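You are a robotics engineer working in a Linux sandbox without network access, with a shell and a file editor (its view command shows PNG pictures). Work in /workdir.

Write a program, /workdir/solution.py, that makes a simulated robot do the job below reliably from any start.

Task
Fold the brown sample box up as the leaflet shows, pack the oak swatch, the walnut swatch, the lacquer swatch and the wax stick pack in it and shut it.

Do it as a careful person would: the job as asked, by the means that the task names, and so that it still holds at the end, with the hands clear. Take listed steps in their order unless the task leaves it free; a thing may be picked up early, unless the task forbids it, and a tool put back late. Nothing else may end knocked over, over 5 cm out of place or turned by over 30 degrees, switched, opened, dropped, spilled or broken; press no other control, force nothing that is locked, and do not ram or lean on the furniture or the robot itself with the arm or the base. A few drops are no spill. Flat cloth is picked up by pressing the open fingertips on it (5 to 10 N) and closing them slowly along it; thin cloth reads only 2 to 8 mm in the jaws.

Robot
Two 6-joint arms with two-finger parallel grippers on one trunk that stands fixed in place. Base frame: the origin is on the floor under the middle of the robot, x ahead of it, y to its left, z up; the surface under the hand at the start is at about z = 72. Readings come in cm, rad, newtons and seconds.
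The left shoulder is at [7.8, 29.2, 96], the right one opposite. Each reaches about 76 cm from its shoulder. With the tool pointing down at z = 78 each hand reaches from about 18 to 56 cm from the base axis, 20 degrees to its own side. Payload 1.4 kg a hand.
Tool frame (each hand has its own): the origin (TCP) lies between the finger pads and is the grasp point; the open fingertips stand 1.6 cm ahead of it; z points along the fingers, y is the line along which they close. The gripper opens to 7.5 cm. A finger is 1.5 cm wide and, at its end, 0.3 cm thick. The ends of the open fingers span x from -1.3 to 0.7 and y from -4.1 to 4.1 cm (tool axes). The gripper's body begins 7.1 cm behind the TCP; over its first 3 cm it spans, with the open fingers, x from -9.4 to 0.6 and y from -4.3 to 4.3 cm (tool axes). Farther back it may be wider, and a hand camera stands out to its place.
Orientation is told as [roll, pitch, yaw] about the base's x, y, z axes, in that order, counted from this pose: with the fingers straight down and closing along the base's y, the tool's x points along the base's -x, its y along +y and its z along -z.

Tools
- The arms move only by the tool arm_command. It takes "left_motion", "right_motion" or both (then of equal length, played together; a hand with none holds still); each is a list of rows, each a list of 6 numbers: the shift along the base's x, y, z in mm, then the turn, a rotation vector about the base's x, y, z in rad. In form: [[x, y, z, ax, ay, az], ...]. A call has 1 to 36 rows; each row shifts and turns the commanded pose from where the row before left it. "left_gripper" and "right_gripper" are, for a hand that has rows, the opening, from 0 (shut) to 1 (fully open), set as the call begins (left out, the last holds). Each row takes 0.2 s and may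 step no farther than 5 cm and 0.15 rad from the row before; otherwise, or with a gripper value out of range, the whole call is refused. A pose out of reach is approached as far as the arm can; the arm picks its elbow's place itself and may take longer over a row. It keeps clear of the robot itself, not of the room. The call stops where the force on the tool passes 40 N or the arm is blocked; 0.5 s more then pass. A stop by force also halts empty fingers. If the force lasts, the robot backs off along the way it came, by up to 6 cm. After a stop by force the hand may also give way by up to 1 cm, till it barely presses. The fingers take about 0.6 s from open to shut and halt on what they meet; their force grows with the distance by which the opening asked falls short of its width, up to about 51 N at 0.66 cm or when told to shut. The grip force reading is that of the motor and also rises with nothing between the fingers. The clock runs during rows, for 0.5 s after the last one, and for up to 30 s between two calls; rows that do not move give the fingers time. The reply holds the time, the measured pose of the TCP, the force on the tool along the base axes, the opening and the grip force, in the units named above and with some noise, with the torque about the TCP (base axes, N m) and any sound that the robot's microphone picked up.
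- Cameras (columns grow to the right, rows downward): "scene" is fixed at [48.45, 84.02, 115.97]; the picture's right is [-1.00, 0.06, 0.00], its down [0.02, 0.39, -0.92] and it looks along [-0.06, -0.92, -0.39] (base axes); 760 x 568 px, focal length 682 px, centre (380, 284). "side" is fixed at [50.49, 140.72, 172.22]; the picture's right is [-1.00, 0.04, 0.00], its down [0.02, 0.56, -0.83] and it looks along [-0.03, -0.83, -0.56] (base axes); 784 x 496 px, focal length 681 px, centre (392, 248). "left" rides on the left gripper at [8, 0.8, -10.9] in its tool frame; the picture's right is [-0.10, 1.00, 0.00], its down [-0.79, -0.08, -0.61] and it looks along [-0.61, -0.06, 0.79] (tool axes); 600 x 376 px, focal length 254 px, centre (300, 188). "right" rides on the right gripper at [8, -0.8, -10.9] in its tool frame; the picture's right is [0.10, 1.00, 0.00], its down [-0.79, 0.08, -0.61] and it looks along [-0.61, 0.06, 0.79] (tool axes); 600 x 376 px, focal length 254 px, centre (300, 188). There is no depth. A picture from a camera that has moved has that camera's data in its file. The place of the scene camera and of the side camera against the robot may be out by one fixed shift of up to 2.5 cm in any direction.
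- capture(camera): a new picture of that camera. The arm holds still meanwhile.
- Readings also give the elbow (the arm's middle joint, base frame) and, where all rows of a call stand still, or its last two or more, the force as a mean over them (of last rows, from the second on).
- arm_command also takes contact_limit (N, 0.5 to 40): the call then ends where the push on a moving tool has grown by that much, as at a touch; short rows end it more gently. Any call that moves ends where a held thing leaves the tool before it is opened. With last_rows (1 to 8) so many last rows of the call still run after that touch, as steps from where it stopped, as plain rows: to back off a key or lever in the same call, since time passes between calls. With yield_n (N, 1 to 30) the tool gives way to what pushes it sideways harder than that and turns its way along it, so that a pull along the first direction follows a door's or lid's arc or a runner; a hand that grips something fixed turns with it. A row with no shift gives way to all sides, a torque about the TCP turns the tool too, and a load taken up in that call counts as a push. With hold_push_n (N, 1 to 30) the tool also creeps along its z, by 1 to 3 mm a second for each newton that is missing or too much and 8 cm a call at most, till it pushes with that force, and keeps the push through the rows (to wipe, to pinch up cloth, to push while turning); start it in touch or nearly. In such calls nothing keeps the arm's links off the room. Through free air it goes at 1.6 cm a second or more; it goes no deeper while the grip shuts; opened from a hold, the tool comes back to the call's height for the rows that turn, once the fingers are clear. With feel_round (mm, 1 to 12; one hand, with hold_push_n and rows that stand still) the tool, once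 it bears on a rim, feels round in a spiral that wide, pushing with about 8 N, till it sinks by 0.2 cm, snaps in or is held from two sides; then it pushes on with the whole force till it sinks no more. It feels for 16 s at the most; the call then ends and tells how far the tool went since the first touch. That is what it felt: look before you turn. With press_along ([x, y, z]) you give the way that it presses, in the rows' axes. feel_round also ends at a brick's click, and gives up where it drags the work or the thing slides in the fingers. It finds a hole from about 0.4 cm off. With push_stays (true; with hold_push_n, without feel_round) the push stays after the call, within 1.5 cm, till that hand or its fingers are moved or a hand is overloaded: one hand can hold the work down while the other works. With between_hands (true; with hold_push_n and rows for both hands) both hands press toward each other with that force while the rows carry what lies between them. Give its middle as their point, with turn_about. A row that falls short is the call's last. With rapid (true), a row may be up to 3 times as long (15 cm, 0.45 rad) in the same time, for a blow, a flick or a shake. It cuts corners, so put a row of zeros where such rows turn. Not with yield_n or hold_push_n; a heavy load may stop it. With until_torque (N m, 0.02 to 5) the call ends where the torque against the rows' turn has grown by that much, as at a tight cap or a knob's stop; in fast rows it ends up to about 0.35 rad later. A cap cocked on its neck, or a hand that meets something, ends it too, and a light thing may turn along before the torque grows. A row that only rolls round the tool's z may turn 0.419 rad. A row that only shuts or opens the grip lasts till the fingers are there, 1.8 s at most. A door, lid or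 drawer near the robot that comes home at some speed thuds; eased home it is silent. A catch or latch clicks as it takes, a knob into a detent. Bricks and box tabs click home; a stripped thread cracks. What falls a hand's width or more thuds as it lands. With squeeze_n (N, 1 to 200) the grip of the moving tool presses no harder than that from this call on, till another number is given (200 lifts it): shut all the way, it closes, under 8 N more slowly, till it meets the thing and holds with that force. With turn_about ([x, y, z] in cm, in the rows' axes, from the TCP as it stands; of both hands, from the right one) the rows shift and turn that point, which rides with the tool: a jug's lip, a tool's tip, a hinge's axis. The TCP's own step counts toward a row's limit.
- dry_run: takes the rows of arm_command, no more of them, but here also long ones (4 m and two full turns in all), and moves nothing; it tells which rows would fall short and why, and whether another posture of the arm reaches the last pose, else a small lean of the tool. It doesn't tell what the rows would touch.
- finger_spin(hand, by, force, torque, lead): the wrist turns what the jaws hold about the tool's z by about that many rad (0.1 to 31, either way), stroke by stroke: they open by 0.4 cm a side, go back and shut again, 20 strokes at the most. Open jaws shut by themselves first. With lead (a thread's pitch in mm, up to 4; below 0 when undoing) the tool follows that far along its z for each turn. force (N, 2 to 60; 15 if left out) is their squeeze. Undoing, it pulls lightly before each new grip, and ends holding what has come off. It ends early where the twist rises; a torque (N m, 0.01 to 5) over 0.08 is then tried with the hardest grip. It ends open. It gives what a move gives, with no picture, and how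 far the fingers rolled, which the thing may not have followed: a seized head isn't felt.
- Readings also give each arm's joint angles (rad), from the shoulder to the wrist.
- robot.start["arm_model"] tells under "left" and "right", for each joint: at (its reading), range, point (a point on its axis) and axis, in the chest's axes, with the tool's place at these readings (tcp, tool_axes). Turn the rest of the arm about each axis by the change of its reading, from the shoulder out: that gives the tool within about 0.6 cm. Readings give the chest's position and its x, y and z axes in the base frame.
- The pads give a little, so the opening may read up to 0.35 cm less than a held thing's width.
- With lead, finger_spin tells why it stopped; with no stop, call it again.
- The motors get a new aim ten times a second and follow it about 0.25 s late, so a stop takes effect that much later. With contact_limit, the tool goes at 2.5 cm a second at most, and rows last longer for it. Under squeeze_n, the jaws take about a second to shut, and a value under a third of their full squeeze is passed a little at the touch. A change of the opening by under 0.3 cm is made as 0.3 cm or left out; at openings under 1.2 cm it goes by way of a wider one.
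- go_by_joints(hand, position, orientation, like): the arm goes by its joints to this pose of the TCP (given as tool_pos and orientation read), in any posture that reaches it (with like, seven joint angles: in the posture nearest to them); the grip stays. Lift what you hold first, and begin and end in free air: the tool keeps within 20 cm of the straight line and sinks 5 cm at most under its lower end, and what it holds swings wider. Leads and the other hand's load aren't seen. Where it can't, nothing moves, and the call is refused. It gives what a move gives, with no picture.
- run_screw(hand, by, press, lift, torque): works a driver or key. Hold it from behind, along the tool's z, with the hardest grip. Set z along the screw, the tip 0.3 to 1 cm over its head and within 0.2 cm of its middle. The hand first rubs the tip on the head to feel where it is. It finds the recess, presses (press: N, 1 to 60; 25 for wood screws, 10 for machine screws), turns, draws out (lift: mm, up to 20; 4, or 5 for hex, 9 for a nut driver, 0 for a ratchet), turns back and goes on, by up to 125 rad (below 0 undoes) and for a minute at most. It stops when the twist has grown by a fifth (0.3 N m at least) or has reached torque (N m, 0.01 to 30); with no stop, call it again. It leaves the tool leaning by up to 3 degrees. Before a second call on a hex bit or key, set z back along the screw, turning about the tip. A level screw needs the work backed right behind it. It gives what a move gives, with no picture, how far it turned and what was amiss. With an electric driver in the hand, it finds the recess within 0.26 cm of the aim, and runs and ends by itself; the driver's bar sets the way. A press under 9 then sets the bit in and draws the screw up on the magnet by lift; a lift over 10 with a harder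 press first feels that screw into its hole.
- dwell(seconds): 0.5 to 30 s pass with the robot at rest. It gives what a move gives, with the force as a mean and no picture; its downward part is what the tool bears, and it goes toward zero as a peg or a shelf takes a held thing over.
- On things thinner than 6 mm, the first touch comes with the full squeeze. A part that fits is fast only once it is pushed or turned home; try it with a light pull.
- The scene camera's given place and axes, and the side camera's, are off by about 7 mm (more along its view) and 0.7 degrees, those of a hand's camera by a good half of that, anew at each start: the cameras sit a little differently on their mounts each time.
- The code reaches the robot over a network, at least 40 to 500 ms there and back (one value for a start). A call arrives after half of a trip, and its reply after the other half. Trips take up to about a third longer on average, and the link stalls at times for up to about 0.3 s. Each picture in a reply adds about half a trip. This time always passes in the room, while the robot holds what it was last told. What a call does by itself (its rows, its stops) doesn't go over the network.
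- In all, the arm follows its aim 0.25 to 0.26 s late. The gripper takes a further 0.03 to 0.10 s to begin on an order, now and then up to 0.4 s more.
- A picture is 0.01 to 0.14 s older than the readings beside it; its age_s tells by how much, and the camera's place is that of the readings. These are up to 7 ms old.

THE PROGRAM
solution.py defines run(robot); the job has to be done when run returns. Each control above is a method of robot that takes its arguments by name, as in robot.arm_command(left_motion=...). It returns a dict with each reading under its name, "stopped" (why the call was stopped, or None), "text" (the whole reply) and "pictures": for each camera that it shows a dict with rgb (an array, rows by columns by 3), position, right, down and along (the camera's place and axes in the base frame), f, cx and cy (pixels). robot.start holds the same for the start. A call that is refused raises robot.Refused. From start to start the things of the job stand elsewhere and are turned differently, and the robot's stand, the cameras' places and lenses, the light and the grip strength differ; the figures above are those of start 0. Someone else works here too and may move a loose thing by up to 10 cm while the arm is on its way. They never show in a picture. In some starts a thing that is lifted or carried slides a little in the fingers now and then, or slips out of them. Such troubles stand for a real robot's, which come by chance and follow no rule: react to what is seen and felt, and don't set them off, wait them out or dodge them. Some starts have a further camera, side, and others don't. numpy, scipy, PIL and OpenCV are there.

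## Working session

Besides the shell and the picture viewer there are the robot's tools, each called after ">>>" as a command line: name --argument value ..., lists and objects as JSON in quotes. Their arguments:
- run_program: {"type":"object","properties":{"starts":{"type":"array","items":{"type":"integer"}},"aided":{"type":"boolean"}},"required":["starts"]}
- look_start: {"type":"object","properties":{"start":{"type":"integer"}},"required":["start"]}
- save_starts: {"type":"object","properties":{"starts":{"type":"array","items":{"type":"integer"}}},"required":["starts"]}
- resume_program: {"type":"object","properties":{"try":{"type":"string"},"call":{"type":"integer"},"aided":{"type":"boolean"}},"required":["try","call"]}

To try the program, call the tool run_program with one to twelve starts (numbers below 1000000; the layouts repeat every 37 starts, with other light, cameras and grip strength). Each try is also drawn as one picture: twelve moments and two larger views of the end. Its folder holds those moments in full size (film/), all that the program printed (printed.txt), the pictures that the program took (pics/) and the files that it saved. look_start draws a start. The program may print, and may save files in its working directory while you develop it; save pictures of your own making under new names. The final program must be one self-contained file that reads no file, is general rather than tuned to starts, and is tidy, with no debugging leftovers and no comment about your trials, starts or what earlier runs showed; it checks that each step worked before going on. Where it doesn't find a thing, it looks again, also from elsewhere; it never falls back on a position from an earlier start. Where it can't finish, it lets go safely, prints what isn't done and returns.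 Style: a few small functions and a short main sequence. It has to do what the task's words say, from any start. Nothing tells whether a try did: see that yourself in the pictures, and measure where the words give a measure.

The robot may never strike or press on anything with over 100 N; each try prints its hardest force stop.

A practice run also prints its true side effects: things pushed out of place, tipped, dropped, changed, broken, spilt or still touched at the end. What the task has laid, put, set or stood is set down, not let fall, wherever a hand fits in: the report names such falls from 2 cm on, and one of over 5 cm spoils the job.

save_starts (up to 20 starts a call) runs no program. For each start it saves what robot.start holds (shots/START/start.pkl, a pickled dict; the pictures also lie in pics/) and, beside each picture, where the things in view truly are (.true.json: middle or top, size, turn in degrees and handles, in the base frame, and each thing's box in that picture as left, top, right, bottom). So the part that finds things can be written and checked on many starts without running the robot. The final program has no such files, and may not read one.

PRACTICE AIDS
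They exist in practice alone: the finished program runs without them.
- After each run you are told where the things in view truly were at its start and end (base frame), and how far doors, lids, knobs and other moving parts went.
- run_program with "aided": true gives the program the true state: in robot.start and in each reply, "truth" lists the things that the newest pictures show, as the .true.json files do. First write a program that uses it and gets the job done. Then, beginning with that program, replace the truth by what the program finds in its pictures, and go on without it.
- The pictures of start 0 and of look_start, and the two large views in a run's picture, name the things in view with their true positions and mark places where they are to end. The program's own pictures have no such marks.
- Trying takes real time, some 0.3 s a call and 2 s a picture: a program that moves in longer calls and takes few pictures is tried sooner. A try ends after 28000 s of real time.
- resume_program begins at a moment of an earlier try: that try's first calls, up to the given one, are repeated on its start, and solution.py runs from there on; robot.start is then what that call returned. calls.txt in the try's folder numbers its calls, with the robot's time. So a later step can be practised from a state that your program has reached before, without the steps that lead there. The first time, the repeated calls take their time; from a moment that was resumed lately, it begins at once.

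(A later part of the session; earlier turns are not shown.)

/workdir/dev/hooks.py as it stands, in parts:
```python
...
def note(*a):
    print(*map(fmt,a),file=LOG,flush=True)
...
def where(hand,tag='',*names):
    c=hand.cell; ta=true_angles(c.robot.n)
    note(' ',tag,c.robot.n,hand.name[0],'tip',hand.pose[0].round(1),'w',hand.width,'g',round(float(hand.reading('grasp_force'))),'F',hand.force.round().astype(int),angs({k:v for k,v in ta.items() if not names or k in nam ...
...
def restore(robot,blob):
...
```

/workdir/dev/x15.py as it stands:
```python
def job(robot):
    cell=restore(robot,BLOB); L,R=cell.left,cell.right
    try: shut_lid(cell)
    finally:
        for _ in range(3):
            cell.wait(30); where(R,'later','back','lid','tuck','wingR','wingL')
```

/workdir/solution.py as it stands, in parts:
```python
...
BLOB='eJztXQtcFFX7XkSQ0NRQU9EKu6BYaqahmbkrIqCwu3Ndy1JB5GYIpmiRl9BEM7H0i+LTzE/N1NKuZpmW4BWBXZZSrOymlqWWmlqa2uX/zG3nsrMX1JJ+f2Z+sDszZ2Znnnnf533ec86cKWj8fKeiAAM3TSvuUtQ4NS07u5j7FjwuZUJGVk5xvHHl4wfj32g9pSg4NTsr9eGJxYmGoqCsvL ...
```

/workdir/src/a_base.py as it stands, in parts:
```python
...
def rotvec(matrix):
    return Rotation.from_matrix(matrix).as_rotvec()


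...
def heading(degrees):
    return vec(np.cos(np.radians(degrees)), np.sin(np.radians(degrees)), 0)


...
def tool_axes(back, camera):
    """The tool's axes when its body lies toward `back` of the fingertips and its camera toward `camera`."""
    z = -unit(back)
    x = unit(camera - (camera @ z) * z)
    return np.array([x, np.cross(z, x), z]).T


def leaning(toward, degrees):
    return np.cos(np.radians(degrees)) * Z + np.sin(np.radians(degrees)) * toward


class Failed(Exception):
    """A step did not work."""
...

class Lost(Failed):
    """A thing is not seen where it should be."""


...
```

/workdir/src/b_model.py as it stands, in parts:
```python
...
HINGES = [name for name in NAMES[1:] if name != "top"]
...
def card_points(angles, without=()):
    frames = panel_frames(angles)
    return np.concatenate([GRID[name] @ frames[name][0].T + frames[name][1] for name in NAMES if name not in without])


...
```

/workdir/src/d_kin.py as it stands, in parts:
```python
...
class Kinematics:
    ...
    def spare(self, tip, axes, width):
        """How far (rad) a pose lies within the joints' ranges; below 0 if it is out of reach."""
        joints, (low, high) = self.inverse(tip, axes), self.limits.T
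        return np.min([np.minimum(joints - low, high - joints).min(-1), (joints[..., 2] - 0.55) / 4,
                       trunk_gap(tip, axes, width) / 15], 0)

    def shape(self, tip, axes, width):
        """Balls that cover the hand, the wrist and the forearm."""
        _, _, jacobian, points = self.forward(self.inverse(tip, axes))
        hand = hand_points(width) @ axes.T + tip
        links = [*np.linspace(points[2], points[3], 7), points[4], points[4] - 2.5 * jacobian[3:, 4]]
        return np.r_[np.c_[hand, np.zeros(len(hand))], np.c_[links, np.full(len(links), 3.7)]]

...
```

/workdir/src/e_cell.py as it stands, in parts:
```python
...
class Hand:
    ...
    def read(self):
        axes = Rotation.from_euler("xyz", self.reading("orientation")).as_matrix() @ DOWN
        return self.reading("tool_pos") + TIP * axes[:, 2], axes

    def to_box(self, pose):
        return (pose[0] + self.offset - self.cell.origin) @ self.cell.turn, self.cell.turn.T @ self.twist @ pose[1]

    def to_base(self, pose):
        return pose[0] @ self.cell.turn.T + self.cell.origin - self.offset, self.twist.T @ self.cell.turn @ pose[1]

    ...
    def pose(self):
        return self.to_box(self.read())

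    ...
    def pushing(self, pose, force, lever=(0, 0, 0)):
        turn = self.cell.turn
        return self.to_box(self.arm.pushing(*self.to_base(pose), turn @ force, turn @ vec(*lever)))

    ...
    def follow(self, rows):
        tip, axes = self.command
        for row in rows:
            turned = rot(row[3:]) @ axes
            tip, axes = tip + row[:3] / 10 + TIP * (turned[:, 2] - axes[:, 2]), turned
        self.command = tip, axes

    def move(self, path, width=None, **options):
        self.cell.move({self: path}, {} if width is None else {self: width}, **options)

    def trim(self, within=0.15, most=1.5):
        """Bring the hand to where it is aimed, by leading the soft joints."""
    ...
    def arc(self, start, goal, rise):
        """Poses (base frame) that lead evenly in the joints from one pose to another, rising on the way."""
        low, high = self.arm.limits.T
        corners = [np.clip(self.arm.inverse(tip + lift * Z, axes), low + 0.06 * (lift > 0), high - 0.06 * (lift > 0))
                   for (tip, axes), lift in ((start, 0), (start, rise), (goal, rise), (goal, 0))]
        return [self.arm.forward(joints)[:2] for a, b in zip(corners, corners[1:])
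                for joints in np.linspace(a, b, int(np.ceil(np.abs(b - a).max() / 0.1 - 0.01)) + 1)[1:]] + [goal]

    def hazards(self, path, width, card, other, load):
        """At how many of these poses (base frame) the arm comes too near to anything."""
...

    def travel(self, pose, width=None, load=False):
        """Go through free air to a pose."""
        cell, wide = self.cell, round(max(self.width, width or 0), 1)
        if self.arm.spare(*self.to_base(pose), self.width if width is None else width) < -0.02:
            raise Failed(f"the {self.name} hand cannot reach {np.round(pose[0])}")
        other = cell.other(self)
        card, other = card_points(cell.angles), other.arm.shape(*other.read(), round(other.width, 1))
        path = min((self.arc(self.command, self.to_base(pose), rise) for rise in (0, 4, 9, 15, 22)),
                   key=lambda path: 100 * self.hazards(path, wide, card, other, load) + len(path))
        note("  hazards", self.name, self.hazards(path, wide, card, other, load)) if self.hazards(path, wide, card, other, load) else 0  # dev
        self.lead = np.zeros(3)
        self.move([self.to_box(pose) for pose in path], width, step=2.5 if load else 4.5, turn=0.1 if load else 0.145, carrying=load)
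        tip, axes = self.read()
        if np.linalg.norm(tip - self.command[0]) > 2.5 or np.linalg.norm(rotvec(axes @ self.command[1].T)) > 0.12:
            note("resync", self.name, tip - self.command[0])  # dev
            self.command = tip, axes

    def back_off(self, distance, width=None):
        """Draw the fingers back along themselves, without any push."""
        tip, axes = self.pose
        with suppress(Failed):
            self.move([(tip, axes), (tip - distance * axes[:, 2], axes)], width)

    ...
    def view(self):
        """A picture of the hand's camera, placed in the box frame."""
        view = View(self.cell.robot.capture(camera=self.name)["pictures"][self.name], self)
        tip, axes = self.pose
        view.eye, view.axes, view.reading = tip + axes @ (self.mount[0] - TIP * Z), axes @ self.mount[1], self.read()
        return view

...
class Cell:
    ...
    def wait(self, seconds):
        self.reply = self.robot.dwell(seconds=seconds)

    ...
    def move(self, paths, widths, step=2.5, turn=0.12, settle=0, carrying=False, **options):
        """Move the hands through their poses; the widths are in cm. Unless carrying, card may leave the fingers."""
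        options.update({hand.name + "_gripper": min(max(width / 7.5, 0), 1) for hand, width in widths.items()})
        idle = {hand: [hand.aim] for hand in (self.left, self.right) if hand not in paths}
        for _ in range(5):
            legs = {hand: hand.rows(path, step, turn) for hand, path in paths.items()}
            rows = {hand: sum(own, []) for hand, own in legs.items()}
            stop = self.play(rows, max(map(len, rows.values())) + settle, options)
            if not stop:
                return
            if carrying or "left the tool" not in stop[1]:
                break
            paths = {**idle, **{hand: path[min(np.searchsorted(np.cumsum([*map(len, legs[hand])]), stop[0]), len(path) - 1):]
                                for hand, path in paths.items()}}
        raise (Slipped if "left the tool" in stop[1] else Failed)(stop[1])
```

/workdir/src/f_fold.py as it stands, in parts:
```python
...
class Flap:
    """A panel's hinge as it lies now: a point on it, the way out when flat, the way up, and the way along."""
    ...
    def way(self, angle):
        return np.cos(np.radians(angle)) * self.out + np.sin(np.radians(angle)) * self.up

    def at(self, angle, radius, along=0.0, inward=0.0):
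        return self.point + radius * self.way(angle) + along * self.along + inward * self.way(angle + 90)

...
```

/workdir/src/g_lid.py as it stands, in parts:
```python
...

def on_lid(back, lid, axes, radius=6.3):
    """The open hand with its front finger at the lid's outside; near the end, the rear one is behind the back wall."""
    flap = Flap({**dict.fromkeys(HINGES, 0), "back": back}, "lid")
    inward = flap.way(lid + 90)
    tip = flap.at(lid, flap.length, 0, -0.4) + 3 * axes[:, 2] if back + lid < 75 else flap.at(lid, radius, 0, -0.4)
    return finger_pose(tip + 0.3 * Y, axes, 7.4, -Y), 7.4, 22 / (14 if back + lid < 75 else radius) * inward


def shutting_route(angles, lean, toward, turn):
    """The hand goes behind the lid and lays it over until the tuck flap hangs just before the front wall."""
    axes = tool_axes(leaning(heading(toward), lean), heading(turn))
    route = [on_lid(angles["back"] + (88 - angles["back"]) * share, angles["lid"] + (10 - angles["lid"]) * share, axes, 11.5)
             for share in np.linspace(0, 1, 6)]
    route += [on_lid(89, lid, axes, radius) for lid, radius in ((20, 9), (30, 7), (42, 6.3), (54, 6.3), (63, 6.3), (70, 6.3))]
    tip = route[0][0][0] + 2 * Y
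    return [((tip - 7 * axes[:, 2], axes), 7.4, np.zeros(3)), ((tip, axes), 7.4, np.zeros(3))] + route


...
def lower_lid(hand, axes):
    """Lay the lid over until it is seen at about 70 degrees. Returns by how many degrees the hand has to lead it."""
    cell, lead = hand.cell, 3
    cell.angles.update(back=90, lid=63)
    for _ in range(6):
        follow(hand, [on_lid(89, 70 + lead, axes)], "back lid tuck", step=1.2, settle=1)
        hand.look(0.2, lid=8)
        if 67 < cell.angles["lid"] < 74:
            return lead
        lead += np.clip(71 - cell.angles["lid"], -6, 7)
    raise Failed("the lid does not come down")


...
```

```bash
cd /workdir && python3 - <<'E'
s=open('src/e_cell.py').read()
old=s[s.index("    def travel(self"):s.index("    def back_off")]
new='''    def travel(self, pose, width=None, load=False, tries=3):
        """Go through free air to a pose."""
        cell, wide = self.cell, round(max(self.width, width or 0), 1)
        if self.arm.spare(*self.to_base(pose), self.width if width is None else width) < -0.02:
            raise Failed(f"the {self.name} hand cannot reach {np.round(pose[0])}")
        other = cell.other(self)
        card, other = card_points(cell.angles), other.arm.shape(*other.read(), round(other.width, 1))
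        path = min((self.arc(self.command, self.to_base(pose), rise) for rise in (0, 4, 9, 15, 22)),
                   key=lambda path: 100 * self.hazards(path, wide, card, other, load) + len(path))
        note("  hazards", self.name, self.hazards(path, wide, card, other, load)) if self.hazards(path, wide, card, other, load) else 0  # dev
        self.lead = np.zeros(3)
        try:
            self.move([self.to_box(pose) for pose in path], width, step=2.5 if load else 4.5, turn=0.1 if load else 0.145, carrying=load)
        except FellShort:
            if tries == 1:
                raise
            self.travel(pose, width, load, tries - 1)
        tip, axes = self.read()
        if np.linalg.norm(tip - self.command[0]) > 2.5 or np.linalg.norm(rotvec(axes @ self.command[1].T)) > 0.12:
            note("resync", self.name, tip - self.command[0])  # dev
            self.command = tip, axes

'''
s=s.replace(old,new)
s=s.replace('''raise (Slipped if "left the tool" in stop[1] else Failed)(stop[1])''','''raise (Slipped if "left the tool" in stop[1] else FellShort if "out of reach" in stop[1] else Failed)(stop[1])''')
open('src/e_cell.py','w').write(s)
s=open('src/a_base.py').read()
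s=s.replace('''class Lost(Failed):''','''class FellShort(Failed):
    """An arm did not reach a pose on its way."""


class Lost(Failed):''')
open('src/a_base.py','w').write(s)
E
dev/mk2 dev/x15.py cp.pkl
```

```text
(no output)
```

>>> resume_program --try "061_start17" --call 922 --aided true

```text
start 17: the program ran to its end; ended at 2020 s after 41 calls; force stops 0; side effects: samples back is still touched; samples lid is still touched; picture: runs/064_start17/film.png
truly, at the start (base frame, cm): brown sample box middle [38.3, -12.4, 72.1], turned -134.0 degrees; oak swatch middle [55.4, 20.8, 72.9], turned 96.0 degrees; brown sample box inside top [38.4, -12.6, 72.3], turned -134.0 degrees; walnut swatch middle [44.4, 15.7, 72.9], turned 167.0 degrees; lacquer swatch middle [75.2, 20.5, 72.9], turned 99.0 degrees; wax stick pack middle [66.4, 8.3, 72.9], turned 107.0 degrees; brown sample box front wall middle [31.1, -5.4, 72.1], turned to -0.0 degrees (shut 90.0, open 0.0); brown sample box wall top middle [29.2, -3.6, 72.1], turned to -0.0 degrees (shut 90.0, open 0.0); brown sample box right front ear middle [23.3, -13.2, 72.1], turned to -0.0 degrees (shut 90.0, open 0.0); brown sample box right side middle [30.6, -20.3, 72.1], turned to 0.0 degrees (shut 90.0, open 0.0); brown sample box inner wall middle [27.3, -1.7, 72.1], turned to 0.0 degrees (shut 90.0, open 0.0); brown sample box left front ear middle [38.6, 2.6, 72.1], turned to -0.0 degrees (shut 90.0, open 0.0); brown sample box left side middle [46.0, -4.5, 72.1], turned to 0.0 degrees (shut 90.0, open 0.0); brown sample box back wall middle [45.5, -19.4, 72.1], turned to -0.0 degrees (shut 90.0, open 0.0); brown sample box right back ear middle [37.8, -27.3, 72.1], turned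 to 0.0 degrees (shut 90.0, open 0.0); brown sample box left back ear middle [53.1, -11.5, 72.1], turned to 0.0 degrees (shut 90.0, open 0.0)
truly, at the end (base frame, cm): brown sample box middle [36.6, -9.0, 72.1], turned -168.0 degrees; oak swatch middle [35.2, -13.8, 73.2], turned 9.0 degrees; brown sample box inside top [36.6, -9.1, 72.3], turned -168.0 degrees; walnut swatch middle [41.7, -12.3, 73.2], turned -167.0 degrees; lacquer swatch middle [75.2, 20.5, 72.9], turned 99.0 degrees; wax stick pack middle [60.4, 6.5, 72.9], turned 51.0 degrees; brown sample box back wall middle [38.2, -16.4, 74.5], turned to 90.5 degrees (shut 90.0, open 0.0); brown sample box lid middle [36.7, -9.4, 77.3], turned to 85.7 degrees (shut 90.0, open 0.0); brown sample box right back ear middle [32.3, -17.4, 74.4], turned to 90.0 degrees (shut 90.0, open 0.0); brown sample box left back ear middle [44.0, -14.9, 74.5], turned to 90.0 degrees (shut 90.0, open 0.0); brown sample box lid flap middle [34.9, -0.9, 76.8], turned to 36.5 degrees (shut 90.0, open 0.0); brown sample box right lid wing middle [28.6, -10.7, 75.6], turned to 92.2 degrees (shut 90.0, open 0.0); brown sample box wall top middle [35.0, -1.8, 76.9], turned to 79.3 degrees (shut 90.0, open 0.0); brown sample box right side middle [28.2, -10.7, 74.5], turned to 91.2 degrees (shut 90.0, open 0.0); brown sample box left lid wing middle [44.5, -7.3, 75.6], turned to 93.6 degrees (shut 90.0, open 0.0); brown sample box left side middle [45.1, -7.2, 74.5], turned to 88.9 degrees (shut 90.0, open 0.0)
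truly, parts that move: brown sample box front wall turns from 90 (shut) to 0 (open) degrees: -0 at the start, -0 to 90.6 on the way, 89.5 at the end; brown sample box wall top turns from 90 (shut) to 0 (open) degrees: -0 at the start, -0 to 79.5 on the way, 79.3 at the end; brown sample box right front ear turns from 90 (shut) to 0 (open) degrees: -0 at the start, -0 to -0 on the way, -0 at the end; brown sample box right side turns from 90 (shut) to 0 (open) degrees: 0 at the start, 0 to 91.2 on the way, 91.2 at the end; brown sample box inner wall turns from 90 (shut) to 0 (open) degrees: 0 at the start, 0 to 99.6 on the way, 99.6 at the end; brown sample box left front ear turns from 90 (shut) to 0 (open) degrees: -0 at the start, -0 to 90.8 on the way, 90.8 at the end; brown sample box left side turns from 90 (shut) to 0 (open) degrees: 0 at the start, 0 to 88.9 on the way, 88.9 at the end; brown sample box back wall turns from 90 (shut) to 0 (open) degrees: -0 at the start, -0 to 90.5 on the way, 90.5 at the end
```

```bash
cd /workdir && dev/log
```

```text
--- shut 30 90 -12 [-0.0,0.71,-0.71] [1.0,0.0,-0.0]
TXT 923 left hand out of reach, approached as far as the arm can: row 11 (row 11: the arm can't take that pose from this posture; short by 0.2 cm and 0.052 rad)
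look 925 l 0.73 off [-0.1,0.4,0.4] [-2.2,-3.6,-0.7] boxerr [0.3,0.3] 0.4 back 30/31
  route 929 l tip [0.4,-7.6,4.5] w 0.99 g 0 F [0,-1,2] front=90 boxerr [0.3,0.9] -0.6
  route 930 l tip [0.3,-7.6,4.2] w 1.05 g 4 F [1,-6,16] front=91 boxerr [0.3,0.9] -0.6
look 932 r 0.92 off [0.4,-0.1,-0.2] [3.6,0.9,-3.3] boxerr [-0.2,0.6] -1.2 back 25/31 lid 4/-0
  route 936 r tip [1.0,26.4,5.0] w 7.4 g 0 F [-1,2,0]  boxerr [-0.2,0.6] -1.2
  route 937 r tip [0.8,23.6,8.4] w 7.4 g 0 F [-1,1,0] lid=2 boxerr [-0.2,0.6] -1.2
  route 938 r tip [0.6,20.4,11.4] w 7.4 g 0 F [-2,1,1] lid=4 boxerr [-0.2,0.6] -1.2
  route 939 r tip [0.6,16.6,13.5] w 7.4 g 0 F [-2,2,-1] lid=6 boxerr [-0.2,0.6] -1.2
  route 940 r tip [0.6,13.5,14.4] w 7.4 g 0 F [-2,1,1] lid=7 boxerr [-0.2,0.6] -1.2
  route 941 r tip [0.6,9.9,14.7] w 7.4 g 0 F [-1,1,0] lid=8 boxerr [-0.2,0.6] -1.2
  route 942 r tip [0.5,8.2,12.3] w 7.4 g 0 F [-2,1,1] lid=18 back=90 boxerr [-0.2,0.6] -1.2
  route 943 r tip [0.6,7.5,10.0] w 7.4 g 0 F [0,1,2] lid=27 back=90 boxerr [-0.2,0.6] -1.2
  route 944 r tip [0.6,6.7,8.8] w 7.4 g 1 F [-1,1,2] lid=36 back=90 boxerr [-0.2,0.6] -1.2
  route 945 r tip [0.6,5.8,7.7] w 7.4 g 0 F [-1,1,3] lid=45 back=90 boxerr [-0.2,0.6] -1.2
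  route 946 r tip [0.5,5.3,6.8] w 7.41 g 1 F [0,0,3] lid=53 back=90 boxerr [-0.2,0.6] -1.2
  route 949 r tip [0.5,5.0,5.9] w 7.4 g 0 F [1,1,3] tuck=56 lid=60 back=90 boxerr [-0.2,0.6] -1.2
look 950 r 0.82 off [0.2,0.1,-0.0] [2.4,2.5,-2.8] boxerr [-0.2,0.4] -0.9 lid 63/60
  route 951 r tip [0.5,4.7,6.0] w 7.36 g 0 F [-1,1,9] tuck=56 lid=59 back=90 boxerr [-0.2,0.4] -0.9
look 952 r 0.83 off [0.2,0.1,0.2] [1.9,2.6,-2.9] boxerr [-0.2,0.4] -1.0 lid 62/59
  route 953 r tip [0.6,4.7,6.1] w 7.35 g 0 F [3,2,14] tuck=56 lid=58 back=90 boxerr [-0.2,0.4] -1.0
look 954 r 0.8 off [0.2,0.1,0.4] [1.7,2.4,-2.9] boxerr [-0.2,0.3] -1.0 lid 61/58
  route 955 r tip [0.6,4.7,6.3] w 7.33 g 0 F [1,2,16] tuck=56 lid=57 back=90 boxerr [-0.2,0.3] -1.0
look 956 r 0.76 off [0.1,0.1,0.5] [1.5,2.3,-2.9] boxerr [-0.2,0.3] -1.0 lid 60/57
  route 957 r tip [0.6,4.7,6.3] w 7.32 g 0 F [1,3,20] tuck=56 lid=57 back=90 boxerr [-0.2,0.3] -1.0
look 958 r 0.74 off [0.1,0.0,0.7] [1.3,2.2,-3.0] boxerr [-0.1,0.3] -1.0 lid 59/57
  route 959 r tip [0.7,4.8,6.4] w 7.3 g 0 F [1,4,25] tuck=56 lid=56 back=90 boxerr [-0.1,0.3] -1.0
look 960 r 0.74 off [0.1,-0.0,0.7] [1.2,2.3,-3.1] boxerr [-0.2,0.2] -1.0 lid 58/56
  later 961 r tip [0.5,4.6,6.5] w 7.3 g 0 F [1,4,24] wingR=92 tuck=56 lid=55 back=90 wingL=94 boxerr [-0.2,-0.1] -1.0
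  later 962 r tip [0.3,4.7,3.3] w 7.44 g 2 F [-1,2,9] wingR=92 tuck=38 lid=86 back=90 wingL=94 boxerr [-0.2,0.1] -1.0
  later 963 r tip [0.3,4.7,3.3] w 7.44 g 2 F [0,1,8] wingR=92 tuck=36 lid=86 back=90 wingL=94 boxerr [-0.2,0.1] -1.0
Traceback (most recent call last):
  File "solution.py", line 1898, in run
    try: job(robot)
  File "solution.py", line 1908, in job
    try: shut_lid(cell)
  File "solution.py", line 1594, in shut_lid
    tuck_in(cell, axes, lower_lid(hand, axes), brace)
  File "solution.py", line 1607, in lower_lid
    raise Failed("the lid does not come down")
<run_path>.Failed: the lid does not come down

END sideL=89 top=79 inner=179 front=90 wingR=92 tuck=36 lid=86 back=90 wingL=94 sideR=91 fearR=90 fearL=91
```

```bash
cd /workdir && ls runs/064_start17 runs/064_start17/film runs/064_start17/pics | head -60; cat dev/mont.py
```

```text
runs/064_start17:
calls.txt
cps.pkl
film
film.png
hist.pkl
log.txt
looks.pkl
pics
printed.txt
solution.py

runs/064_start17/film:
00_1881s.png
01_1881s.png
02_1881s.png
03_1990s.png
04_1990s.png
05_1990s.png
06_1990s.png
07_1990s.png
08_1990s.png
09_2020s.png
10_2020s.png
11_2020s.png

runs/064_start17/pics:
1016_right.json
1016_right.png
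1018_right.json
1018_right.png
1020_right.json
1020_right.png
1022_right.json
1022_right.png
1024_right.json
1024_right.png
1026_right.json
1026_right.png
991_left.json
991_left.png
998_right.json
998_right.png
import sys,glob
from PIL import Image
# mont.py cols scale files[:crop]...
cols=int(sys.argv[1]); sc=float(sys.argv[2]); ims=[]
for a in sys.argv[3:]:
    f,_,c=a.partition(':')
    for ff in sorted(glob.glob(f)):
        im=Image.open(ff).convert('RGB')
        if c: im=im.crop(tuple(map(int,c.split(','))))
        ims.append(im.resize((int(im.width*sc),int(im.height*sc)),Image.LANCZOS))
w=max(i.width for i in ims);h=max(i.height for i in ims)
W=Image.new('RGB',(w*cols,h*((len(ims)+cols-1)//cols)))
for k,i in enumerate(ims): W.paste(i,(w*(k%cols),h*(k//cols)))
W.save('/tmp/m.png'); print(W.size,len(ims))
```

View /workdir/runs/064_start17/film.png

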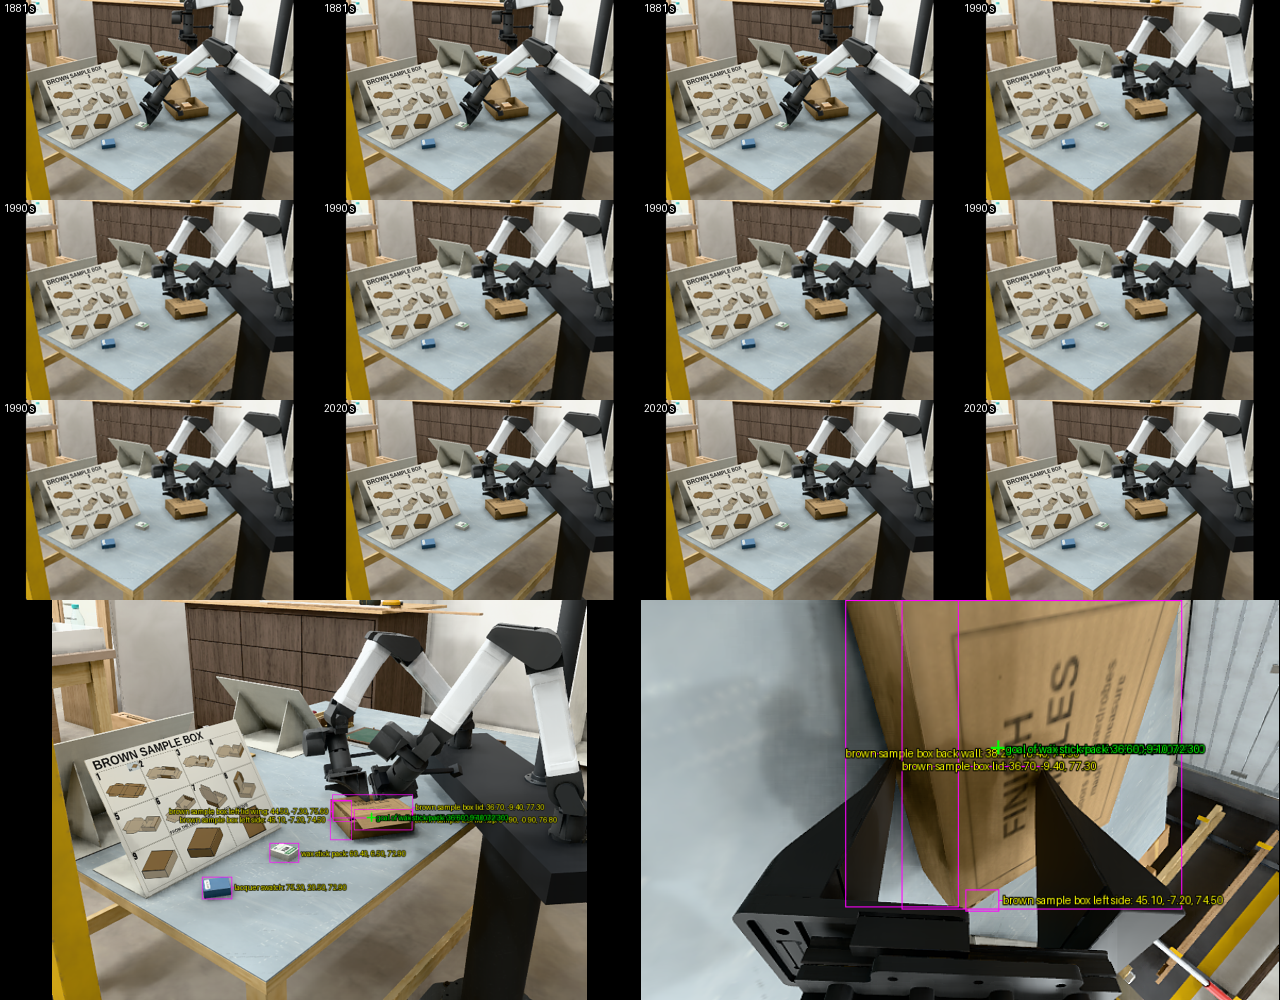

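```bash
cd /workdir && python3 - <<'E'
s=open('src/g_lid.py').read()
s=s.replace("def on_lid(back, lid, axes, radius=6.3):","def on_lid(back, lid, axes, radius=5.4):")
s=s.replace("inward = flap.way(lid + 90)\n","inward = flap.way(lid + 90) if lid < 50 else -Z\n")
s=s.replace("((20, 9), (30, 7), (42, 6.3), (54, 6.3), (63, 6.3), (70, 6.3))","((20, 9), (30, 7), (42, 6), (54, 5.4), (63, 5.4), (70, 5.4))")
s=s.replace("cell, lead = hand.cell, 3\n","cell, lead = hand.cell, 5\n")
open('src/g_lid.py','w').write(s)
E
dev/cp 064 930; dev/mk2 dev/x15.py cp.pkl; dev/cp 061 922; dev/mk2 dev/x15.py cp.pkl
```

```text
/workdir/runs/064_start17
/workdir/runs/061_start17
```

>>> resume_program --try "061_start17" --call 922 --aided true

```text
start 17: the program ran to its end; ended at 2068 s after 50 calls; force stops 0; side effects: samples lid is still touched; picture: runs/065_start17/film.png
truly, at the start (base frame, cm): brown sample box middle [38.3, -12.4, 72.1], turned -134.0 degrees; oak swatch middle [55.4, 20.8, 72.9], turned 96.0 degrees; brown sample box inside top [38.4, -12.6, 72.3], turned -134.0 degrees; walnut swatch middle [44.4, 15.7, 72.9], turned 167.0 degrees; lacquer swatch middle [75.2, 20.5, 72.9], turned 99.0 degrees; wax stick pack middle [66.4, 8.3, 72.9], turned 107.0 degrees; brown sample box front wall middle [31.1, -5.4, 72.1], turned to -0.0 degrees (shut 90.0, open 0.0); brown sample box wall top middle [29.2, -3.6, 72.1], turned to -0.0 degrees (shut 90.0, open 0.0); brown sample box right front ear middle [23.3, -13.2, 72.1], turned to -0.0 degrees (shut 90.0, open 0.0); brown sample box right side middle [30.6, -20.3, 72.1], turned to 0.0 degrees (shut 90.0, open 0.0); brown sample box inner wall middle [27.3, -1.7, 72.1], turned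 to 0.0 degrees (shut 90.0, open 0.0); brown sample box left front ear middle [38.6, 2.6, 72.1], turned to -0.0 degrees (shut 90.0, open 0.0); brown sample box left side middle [46.0, -4.5, 72.1], turned to 0.0 degrees (shut 90.0, open 0.0); brown sample box back wall middle [45.5, -19.4, 72.1], turned to -0.0 degrees (shut 90.0, open 0.0); brown sample box right back ear middle [37.8, -27.3, 72.1], turned to 0.0 degrees (shut 90.0, open 0.0); brown sample box left back ear middle [53.1, -11.5, 72.1], turned to 0.0 degrees (shut 90.0, open 0.0)
truly, at the end (base frame, cm): brown sample box middle [36.8, -10.1, 72.1], turned -167.0 degrees; oak swatch middle [35.6, -15.0, 73.2], turned 11.0 degrees; brown sample box inside top [36.8, -10.3, 72.3], turned -167.0 degrees; walnut swatch middle [42.0, -13.4, 73.2], turned -165.0 degrees; lacquer swatch middle [75.2, 20.5, 72.9], turned 99.0 degrees; wax stick pack middle [60.4, 6.5, 72.9], turned 51.0 degrees; brown sample box lid middle [38.3, -16.6, 82.5], turned to 58.3 degrees (shut 90.0, open 0.0); brown sample box wall top middle [35.1, -3.0, 76.9], turned to 79.3 degrees (shut 90.0, open 0.0); brown sample box front wall middle [35.0, -2.6, 74.5], turned to 89.5 degrees (shut 90.0, open 0.0); brown sample box inner wall middle [35.2, -3.3, 74.7], turned to 99.7 degrees (shut 90.0, open 0.0); brown sample box right lid wing middle [30.0, -16.8, 82.0], turned to 92.0 degrees (shut 90.0, open 0.0); brown sample box back wall middle [38.8, -18.7, 74.2], turned to 59.9 degrees (shut 90.0, open 0.0); brown sample box right back ear middle [32.7, -18.7, 74.4], turned to 88.4 degrees (shut 90.0, open 0.0); brown sample box left lid wing middle [45.8, -13.0, 82.0], turned to 92.9 degrees (shut 90.0, open 0.0); brown sample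 box lid flap middle [37.2, -11.7, 89.8], turned to 30.3 degrees (shut 90.0, open 0.0); brown sample box left back ear middle [44.4, -16.0, 74.5], turned to 87.0 degrees (shut 90.0, open 0.0)
truly, parts that move: brown sample box front wall turns from 90 (shut) to 0 (open) degrees: -0 at the start, -0 to 90.6 on the way, 89.5 at the end; brown sample box wall top turns from 90 (shut) to 0 (open) degrees: -0 at the start, -0 to 79.5 on the way, 79.3 at the end; brown sample box right front ear turns from 90 (shut) to 0 (open) degrees: -0 at the start, -0 to -0 on the way, -0 at the end; brown sample box right side turns from 90 (shut) to 0 (open) degrees: 0 at the start, 0 to 91.2 on the way, 91.2 at the end; brown sample box inner wall turns from 90 (shut) to 0 (open) degrees: 0 at the start, 0 to 99.7 on the way, 99.7 at the end; brown sample box left front ear turns from 90 (shut) to 0 (open) degrees: -0 at the start, -0 to 90.8 on the way, 89.6 at the end; brown sample box left side turns from 90 (shut) to 0 (open) degrees: 0 at the start, 0 to 88.8 on the way, 88.8 at the end; brown sample box back wall turns from 90 (shut) to 0 (open) degrees: -0 at the start, -0 to 90.5 on the way, 59.9 at the end
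```

```bash
cd /workdir && dev/log | tail -n +12
```

```text
  route 941 r tip [0.6,9.9,14.7] w 7.4 g 0 F [0,1,0] lid=8 boxerr [-0.2,0.6] -1.3
  route 942 r tip [0.5,8.2,12.5] w 7.4 g 0 F [-1,2,1] lid=18 back=90 boxerr [-0.2,0.6] -1.3
  route 943 r tip [0.6,7.4,10.1] w 7.4 g 0 F [1,1,1] lid=27 back=90 boxerr [-0.2,0.6] -1.3
  route 944 r tip [0.5,6.9,8.6] w 7.4 g 0 F [-1,2,1] lid=34 back=90 boxerr [-0.2,0.6] -1.3
  route 945 r tip [0.4,7.5,6.9] w 7.4 g 0 F [0,0,3] lid=41 back=90 boxerr [-0.2,0.6] -1.3
  route 946 r tip [0.4,6.9,6.2] w 7.4 g 0 F [0,1,4] lid=50 back=90 boxerr [-0.2,0.6] -1.3
  route 949 r tip [0.4,6.4,5.1] w 7.41 g 0 F [0,0,3] tuck=56 lid=61 back=90 boxerr [-0.2,0.6] -1.3
look 950 r 0.82 off [0.3,0.1,-0.1] [2.4,2.3,-2.9] boxerr [-0.2,0.4] -1.1 lid 64/61
  route 951 r tip [0.3,5.8,4.5] w 7.41 g 1 F [0,-1,3] tuck=56 lid=69 back=90 boxerr [-0.2,0.4] -1.1
look 952 r 0.8 off [0.2,0.2,0.1] [1.8,2.4,-2.6] boxerr [-0.2,0.3] -1.0 lid 72/69
  tuck 956 r tip [0.4,5.6,4.4] w 7.4 g 0 F [0,-1,1] tuck=60 lid=71 back=90 boxerr [-0.2,0.3] -1.0
       956 l tip [0.3,-7.9,8.0] w 0.97 g 0 F [0,-1,1]  boxerr [-0.2,0.3] -1.0
  tuck 957 r tip [0.4,5.5,4.4] w 7.4 g 0 F [0,1,0] tuck=67 lid=75 back=88 boxerr [-0.2,0.3] 0.0
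       957 l tip [0.2,-7.5,7.4] w 0.97 g 0 F [0,-2,1]  boxerr [-0.2,0.3] 0.0
  tuck 958 r tip [0.5,5.6,4.3] w 7.4 g 0 F [0,2,1] tuck=77 lid=77 back=86 boxerr [-0.2,0.4] 0.0
       958 l tip [0.3,-6.9,7.2] w 0.96 g 0 F [0,-4,0]  boxerr [-0.2,0.4] 0.0
  tuck 959 r tip [0.5,5.5,4.4] w 7.4 g 0 F [-1,2,1] tuck=80 lid=78 back=86 boxerr [-0.2,1.0] 1.0
       959 l tip [0.3,-6.2,7.2] w 0.96 g 0 F [1,-4,0]  boxerr [-0.2,1.0] 1.0
  tuck 960 r tip [0.4,5.5,4.3] w 7.4 g 0 F [0,5,3] tuck=83 lid=78 back=86 boxerr [-0.2,1.1] 1.0
       960 l tip [0.2,-6.0,7.2] w 0.94 g 0 F [1,-7,4]  boxerr [-0.2,1.1] 1.0
  tuck 961 r tip [0.4,5.5,4.3] w 7.4 g 0 F [0,4,6] tuck=83 lid=78 back=86 boxerr [-0.2,1.1] 0.0
       961 l tip [0.2,-5.9,7.1] w 0.96 g 0 F [0,-10,6]  boxerr [-0.2,1.1] 0.0
  tuck 962 r tip [0.4,5.6,4.3] w 7.42 g 1 F [1,4,7] tuck=84 lid=78 back=86 boxerr [-0.3,1.2] 0.0
       962 l tip [0.0,-6.4,5.7] w 0.96 g 0 F [0,-7,5]  boxerr [-0.3,1.2] 0.0
  left off 963 r tip [0.5,5.9,3.0] w 7.44 g 2 F [-1,1,6] tuck=41 lid=88 back=87 boxerr [-0.2,1.4] 1.0
  route 964 r tip [0.5,5.9,3.0] w 7.44 g 2 F [1,0,8] wingR=92 tuck=40 lid=88 back=87 boxerr [-0.2,1.4] 1.0
  route 965 r tip [0.5,5.9,2.9] w 7.46 g 3 F [2,1,9] wingR=92 tuck=33 lid=89 back=87 boxerr [-0.2,1.4] 1.0
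  route 966 r tip [0.6,5.9,2.7] w 7.46 g 3 F [1,0,14] wingR=92 tuck=25 lid=89 back=87 boxerr [-0.2,1.4] 1.0
  held 967 r tip [0.5,5.9,2.6] w 7.46 g 4 F [1,0,13] tuck=14 lid=90 back=88 boxerr [-0.2,1.4] 1.0
  off 968 r tip [0.7,10.4,9.2] w 7.4 g 0 F [-1,0,-1] tuck=30 lid=58 back=61 boxerr [-0.2,1.3] 0.0
look 969 r 0.29 off [0.2,0.2,0.1] [1.8,2.4,-2.6] boxerr [-0.2,1.3] 0.0 lid 90/58 back 90/61
  later 970 r tip [0.6,10.4,9.3] w 7.4 g 0 F [1,-1,-1] wingR=92 tuck=30 lid=58 back=61 wingL=93 boxerr [-0.2,1.3] 0.0
  later 971 r tip [0.5,10.5,9.4] w 7.4 g 0 F [0,0,0] wingR=92 tuck=30 lid=58 back=60 wingL=93 boxerr [-0.2,1.3] 0.0
  later 972 r tip [0.5,10.5,9.4] w 7.4 g 0 F [-1,0,1] wingR=92 tuck=30 lid=58 back=60 wingL=93 boxerr [-0.2,1.3] 0.0
Traceback (most recent call last):
  File "solution.py", line 1898, in run
    try: job(robot)
  File "solution.py", line 1908, in job
    try: shut_lid(cell)
  File "solution.py", line 1594, in shut_lid
    tuck_in(cell, axes, lower_lid(hand, axes), brace)
  File "solution.py", line 1630, in tuck_in
    hand.look(1, lid=10, back=4)
  File "solution.py", line 920, in look
    raise Lost("the box is not where it should be")
<run_path>.Lost: the box is not where it should be

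END sideL=89 top=79 inner=179 front=90 wingR=92 tuck=30 lid=58 back=60 wingL=93 sideR=91 fearR=90 fearL=90
```

```bash
cd /workdir && cat > dev/x16.py <<'E'
def job(robot):
    cell=restore(robot,BLOB); L,R=cell.left,cell.right
    axes=tool_axes(leaning(heading(90),30),heading(-12)); brace=tool_axes(leaning(heading(-90),45),heading(0))
    def tk(lid,tuck,push,back=0):
        flap = Flap({**dict.fromkeys(HINGES, 0), "back": 90, "lid": lid}, "tuck")
        return (flap.at(tuck, 2.9, 0, -0.35) - back * brace[:, 2], brace), push*Y
    lid=61; lead=12
    L.move([tk(lid,57,0,3)[0],tk(lid,57,0,1)[0]],step=1); L.trim(0.2)
    for lid, tuck, push in ((61,65,1.5),(61,80,4),(61,95,6.5),(61,108,8),(65,108,8),(70,107,8),(75,105,8),(79,102,7),(82,98,6)):
        over,_,press=on_lid(89,lid+lead,axes,5.8); before,force=tk(lid,tuck,push)
        cell.move({R:[R.pushing(over,press-0.8*force)],L:[L.pushing(before,force)]},{},step=0.5,settle=1)
        where(R,'tuck %d'%tuck,'back','lid','tuck'); where(L,'     ','-')
        if tuck in(108,105): L.view()
    tip=L.pose[0]
    cell.move({R:[R.pushing(over,1.5*press)],L:[(tip,brace),(tip-5*brace[:,2],brace)]},{},step=1)
    where(R,'left off','back','lid','tuck')
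    over=on_lid(89,90+lead,axes,5.8)[0]
    follow(R,[(over,7.4,-f*Z) for f in (7,11,15)],'back lid tuck wingR wingL',step=0.8,settle=1)
    cell.wait(30); where(R,'held','back','lid','tuck')
    R.move([over,(over[0]+0.7*Y-10*axes[:,2],axes)],step=1); where(R,'off','back','lid','tuck')
    for _ in range(2):
        cell.wait(30); where(R,'later','back','lid','tuck','wingR','wingL')
E
dev/cp 065 949; dev/mk2 dev/x16.py cp.pkl; head -5 runs/065_start17/calls.txt | cut -c1-150; grep -c . runs/065_start17/calls.txt
```

```text
/workdir/runs/065_start17
1 1.7 s arm_command
2 3.5 s arm_command
3 3.6 s capture
4 5.0 s arm_command
5 5.7 s arm_command
972
```

>>> resume_program --try "065_start17" --call 949 --aided true

```text
start 17: the program ran to its end; ended at 2039 s after 23 calls; force stops 0; side effects: samples lid is still touched; picture: runs/066_start17/film.png
truly, at the start (base frame, cm): brown sample box middle [38.3, -12.4, 72.1], turned -134.0 degrees; oak swatch middle [55.4, 20.8, 72.9], turned 96.0 degrees; brown sample box inside top [38.4, -12.6, 72.3], turned -134.0 degrees; walnut swatch middle [44.4, 15.7, 72.9], turned 167.0 degrees; lacquer swatch middle [75.2, 20.5, 72.9], turned 99.0 degrees; wax stick pack middle [66.4, 8.3, 72.9], turned 107.0 degrees; brown sample box front wall middle [31.1, -5.4, 72.1], turned to -0.0 degrees (shut 90.0, open 0.0); brown sample box wall top middle [29.2, -3.6, 72.1], turned to -0.0 degrees (shut 90.0, open 0.0); brown sample box right front ear middle [23.3, -13.2, 72.1], turned to -0.0 degrees (shut 90.0, open 0.0); brown sample box right side middle [30.6, -20.3, 72.1], turned to 0.0 degrees (shut 90.0, open 0.0); brown sample box inner wall middle [27.3, -1.7, 72.1], turned to 0.0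 degrees (shut 90.0, open 0.0); brown sample box left front ear middle [38.6, 2.6, 72.1], turned to -0.0 degrees (shut 90.0, open 0.0); brown sample box left side middle [46.0, -4.5, 72.1], turned to 0.0 degrees (shut 90.0, open 0.0); brown sample box back wall middle [45.5, -19.4, 72.1], turned to -0.0 degrees (shut 90.0, open 0.0); brown sample box right back ear middle [37.8, -27.3, 72.1], turned to 0.0 degrees (shut 90.0, open 0.0); brown sample box left back ear middle [53.1, -11.5, 72.1], turned to 0.0 degrees (shut 90.0, open 0.0)
truly, at the end (base frame, cm): brown sample box middle [37.2, -9.7, 72.1], turned -171.0 degrees; oak swatch middle [35.6, -14.5, 73.2], turned 6.0 degrees; brown sample box inside top [37.2, -9.9, 72.3], turned -171.0 degrees; walnut swatch middle [42.1, -13.4, 73.2], turned -170.0 degrees; lacquer swatch middle [75.2, 20.5, 72.9], turned 99.0 degrees; wax stick pack middle [60.4, 6.5, 72.9], turned 51.0 degrees; brown sample box lid middle [38.3, -17.0, 82.6], turned to 56.9 degrees (shut 90.0, open 0.0); brown sample box wall top middle [36.0, -2.5, 76.9], turned to 79.3 degrees (shut 90.0, open 0.0); brown sample box lid flap middle [37.6, -12.6, 90.2], turned to 34.4 degrees (shut 90.0, open 0.0); brown sample box right lid wing middle [30.0, -16.6, 82.2], turned to 91.0 degrees (shut 90.0, open 0.0); brown sample box front wall middle [35.9, -2.1, 74.5], turned to 89.5 degrees (shut 90.0, open 0.0); brown sample box left lid wing middle [46.1, -14.0, 82.2], turned to 92.0 degrees (shut 90.0, open 0.0); brown sample box back wall middle [38.6, -18.6, 74.1], turned to 56.6 degrees (shut 90.0, open 0.0); brown sample box right back ear middle [32.5, -18.0, 74.4], turned to 88.2 degrees (shut 90.0, open 0.0); brown sample box left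 back ear middle [44.3, -16.1, 74.5], turned to 86.7 degrees (shut 90.0, open 0.0); brown sample box right side middle [28.7, -11.1, 74.5], turned to 91.2 degrees (shut 90.0, open 0.0)
truly, parts that move: brown sample box front wall turns from 90 (shut) to 0 (open) degrees: -0 at the start, -0 to 90.6 on the way, 89.5 at the end; brown sample box wall top turns from 90 (shut) to 0 (open) degrees: -0 at the start, -0 to 79.5 on the way, 79.3 at the end; brown sample box right front ear turns from 90 (shut) to 0 (open) degrees: -0 at the start, -0 to -0 on the way, -0 at the end; brown sample box right side turns from 90 (shut) to 0 (open) degrees: 0 at the start, 0 to 91.2 on the way, 91.2 at the end; brown sample box inner wall turns from 90 (shut) to 0 (open) degrees: 0 at the start, 0 to 99.7 on the way, 99.7 at the end; brown sample box left front ear turns from 90 (shut) to 0 (open) degrees: -0 at the start, -0 to -0 on the way, -0 at the end; brown sample box left side turns from 90 (shut) to 0 (open) degrees: 0 at the start, 0 to 88.8 on the way, 88.8 at the end; brown sample box back wall turns from 90 (shut) to 0 (open) degrees: -0 at the start, -0 to 90.5 on the way, 56.6 at the end
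```

```bash
cd /workdir && dev/log
```

```text
  tuck 65 953 r tip [0.4,6.1,5.2] w 7.4 g 0 F [0,1,0] back=90 lid=61 tuck=58 boxerr [-0.1,0.3] -1.3
        953 l tip [-0.1,-7.1,10.9] w 0.97 g 0 F [1,-1,1]  boxerr [-0.1,0.3] -1.3
  tuck 80 954 r tip [0.5,5.8,5.1] w 7.4 g 0 F [1,2,1] back=90 lid=62 tuck=73 boxerr [-0.2,0.2] -1.3
        954 l tip [-0.1,-6.2,10.6] w 0.99 g 0 F [1,-2,0]  boxerr [-0.2,0.2] -1.3
  tuck 95 955 r tip [0.4,5.6,5.2] w 7.38 g 0 F [0,3,2] back=84 lid=70 tuck=74 boxerr [-0.2,0.2] -0.3
        955 l tip [-0.1,-5.7,10.2] w 0.96 g 0 F [1,-6,2]  boxerr [-0.2,0.2] -0.3
  tuck 108 956 r tip [0.4,5.4,5.4] w 7.4 g 0 F [0,6,3] back=84 lid=70 tuck=75 boxerr [-0.1,0.5] 0.7
        956 l tip [0.1,-5.3,10.2] w 0.94 g 0 F [1,-9,4]  boxerr [-0.1,0.5] 0.7
  tuck 108 958 r tip [0.4,5.7,5.2] w 7.41 g 1 F [0,7,5] back=85 lid=76 tuck=79 boxerr [-0.1,0.6] 0.7 tilt 5
        958 l tip [0.1,-5.1,9.7] w 0.94 g 0 F [0,-9,4]  boxerr [-0.1,0.6] 0.7 tilt 5
  tuck 107 960 r tip [0.4,5.8,5.0] w 7.44 g 2 F [0,6,5] back=86 lid=79 tuck=79 boxerr [-0.1,0.8] -0.3 tilt 6
        960 l tip [-0.1,-5.1,9.1] w 0.94 g 0 F [-1,-9,4]  boxerr [-0.1,0.8] -0.3 tilt 6
  tuck 105 961 r tip [0.4,6.0,4.6] w 7.44 g 2 F [0,8,6] back=86 lid=79 tuck=79 boxerr [-0.5,1.5] -3.3 tilt 2
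        961 l tip [-0.7,-5.1,8.0] w 0.94 g 0 F [0,-9,4]  boxerr [-0.5,1.5] -3.3 tilt 2
  tuck 102 963 r tip [0.4,6.0,4.3] w 7.42 g 2 F [0,8,7] back=86 lid=79 tuck=79 boxerr [-0.5,1.5] -3.3
        963 l tip [-0.7,-5.3,7.5] w 0.96 g 0 F [0,-13,8]  boxerr [-0.5,1.5] -3.3
  tuck 98 964 r tip [0.4,6.0,4.3] w 7.42 g 1 F [2,8,8] back=86 lid=79 tuck=79 boxerr [-0.5,1.6] -3.3
        964 l tip [-0.8,-5.3,7.4] w 0.97 g 0 F [-1,-12,10]  boxerr [-0.5,1.6] -3.3
  left off 965 r tip [0.4,6.1,3.2] w 7.42 g 1 F [-1,1,4] back=88 lid=86 tuck=50 boxerr [-0.6,1.7] -3.3
  route 966 r tip [0.3,6.1,3.0] w 7.46 g 4 F [-1,1,7] back=89 lid=86 tuck=42 wingR=91 boxerr [-0.6,1.7] -3.3
  route 967 r tip [0.4,6.1,2.8] w 7.46 g 3 F [0,2,10] back=89 lid=87 tuck=35 wingR=91 boxerr [-0.6,1.7] -3.3
  route 968 r tip [0.4,6.1,2.6] w 7.48 g 4 F [1,1,14] back=89 lid=88 tuck=26 wingR=91 boxerr [-0.6,1.7] -3.3
  held 969 r tip [0.4,6.0,2.6] w 7.48 g 5 F [1,1,15] back=90 lid=88 tuck=18 boxerr [-0.6,1.7] -3.3
  off 970 r tip [0.6,10.9,10.9] w 7.4 g 0 F [-1,0,0] back=57 lid=57 tuck=34 boxerr [-0.6,1.3] -4.3
  later 971 r tip [0.5,11.0,11.0] w 7.4 g 0 F [0,0,0] back=57 lid=57 tuck=34 wingR=91 wingL=92 boxerr [-0.6,1.3] -4.3
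  later 972 r tip [0.5,11.0,11.0] w 7.4 g 0 F [-1,0,-1] back=57 lid=57 tuck=34 wingR=91 wingL=92 boxerr [-0.6,1.3] -4.3
END back=57 lid=57 tuck=34 wingR=91 top=79 wingL=92 sideR=91 front=90 sideL=89 inner=179 fearR=90 fearL=90
```

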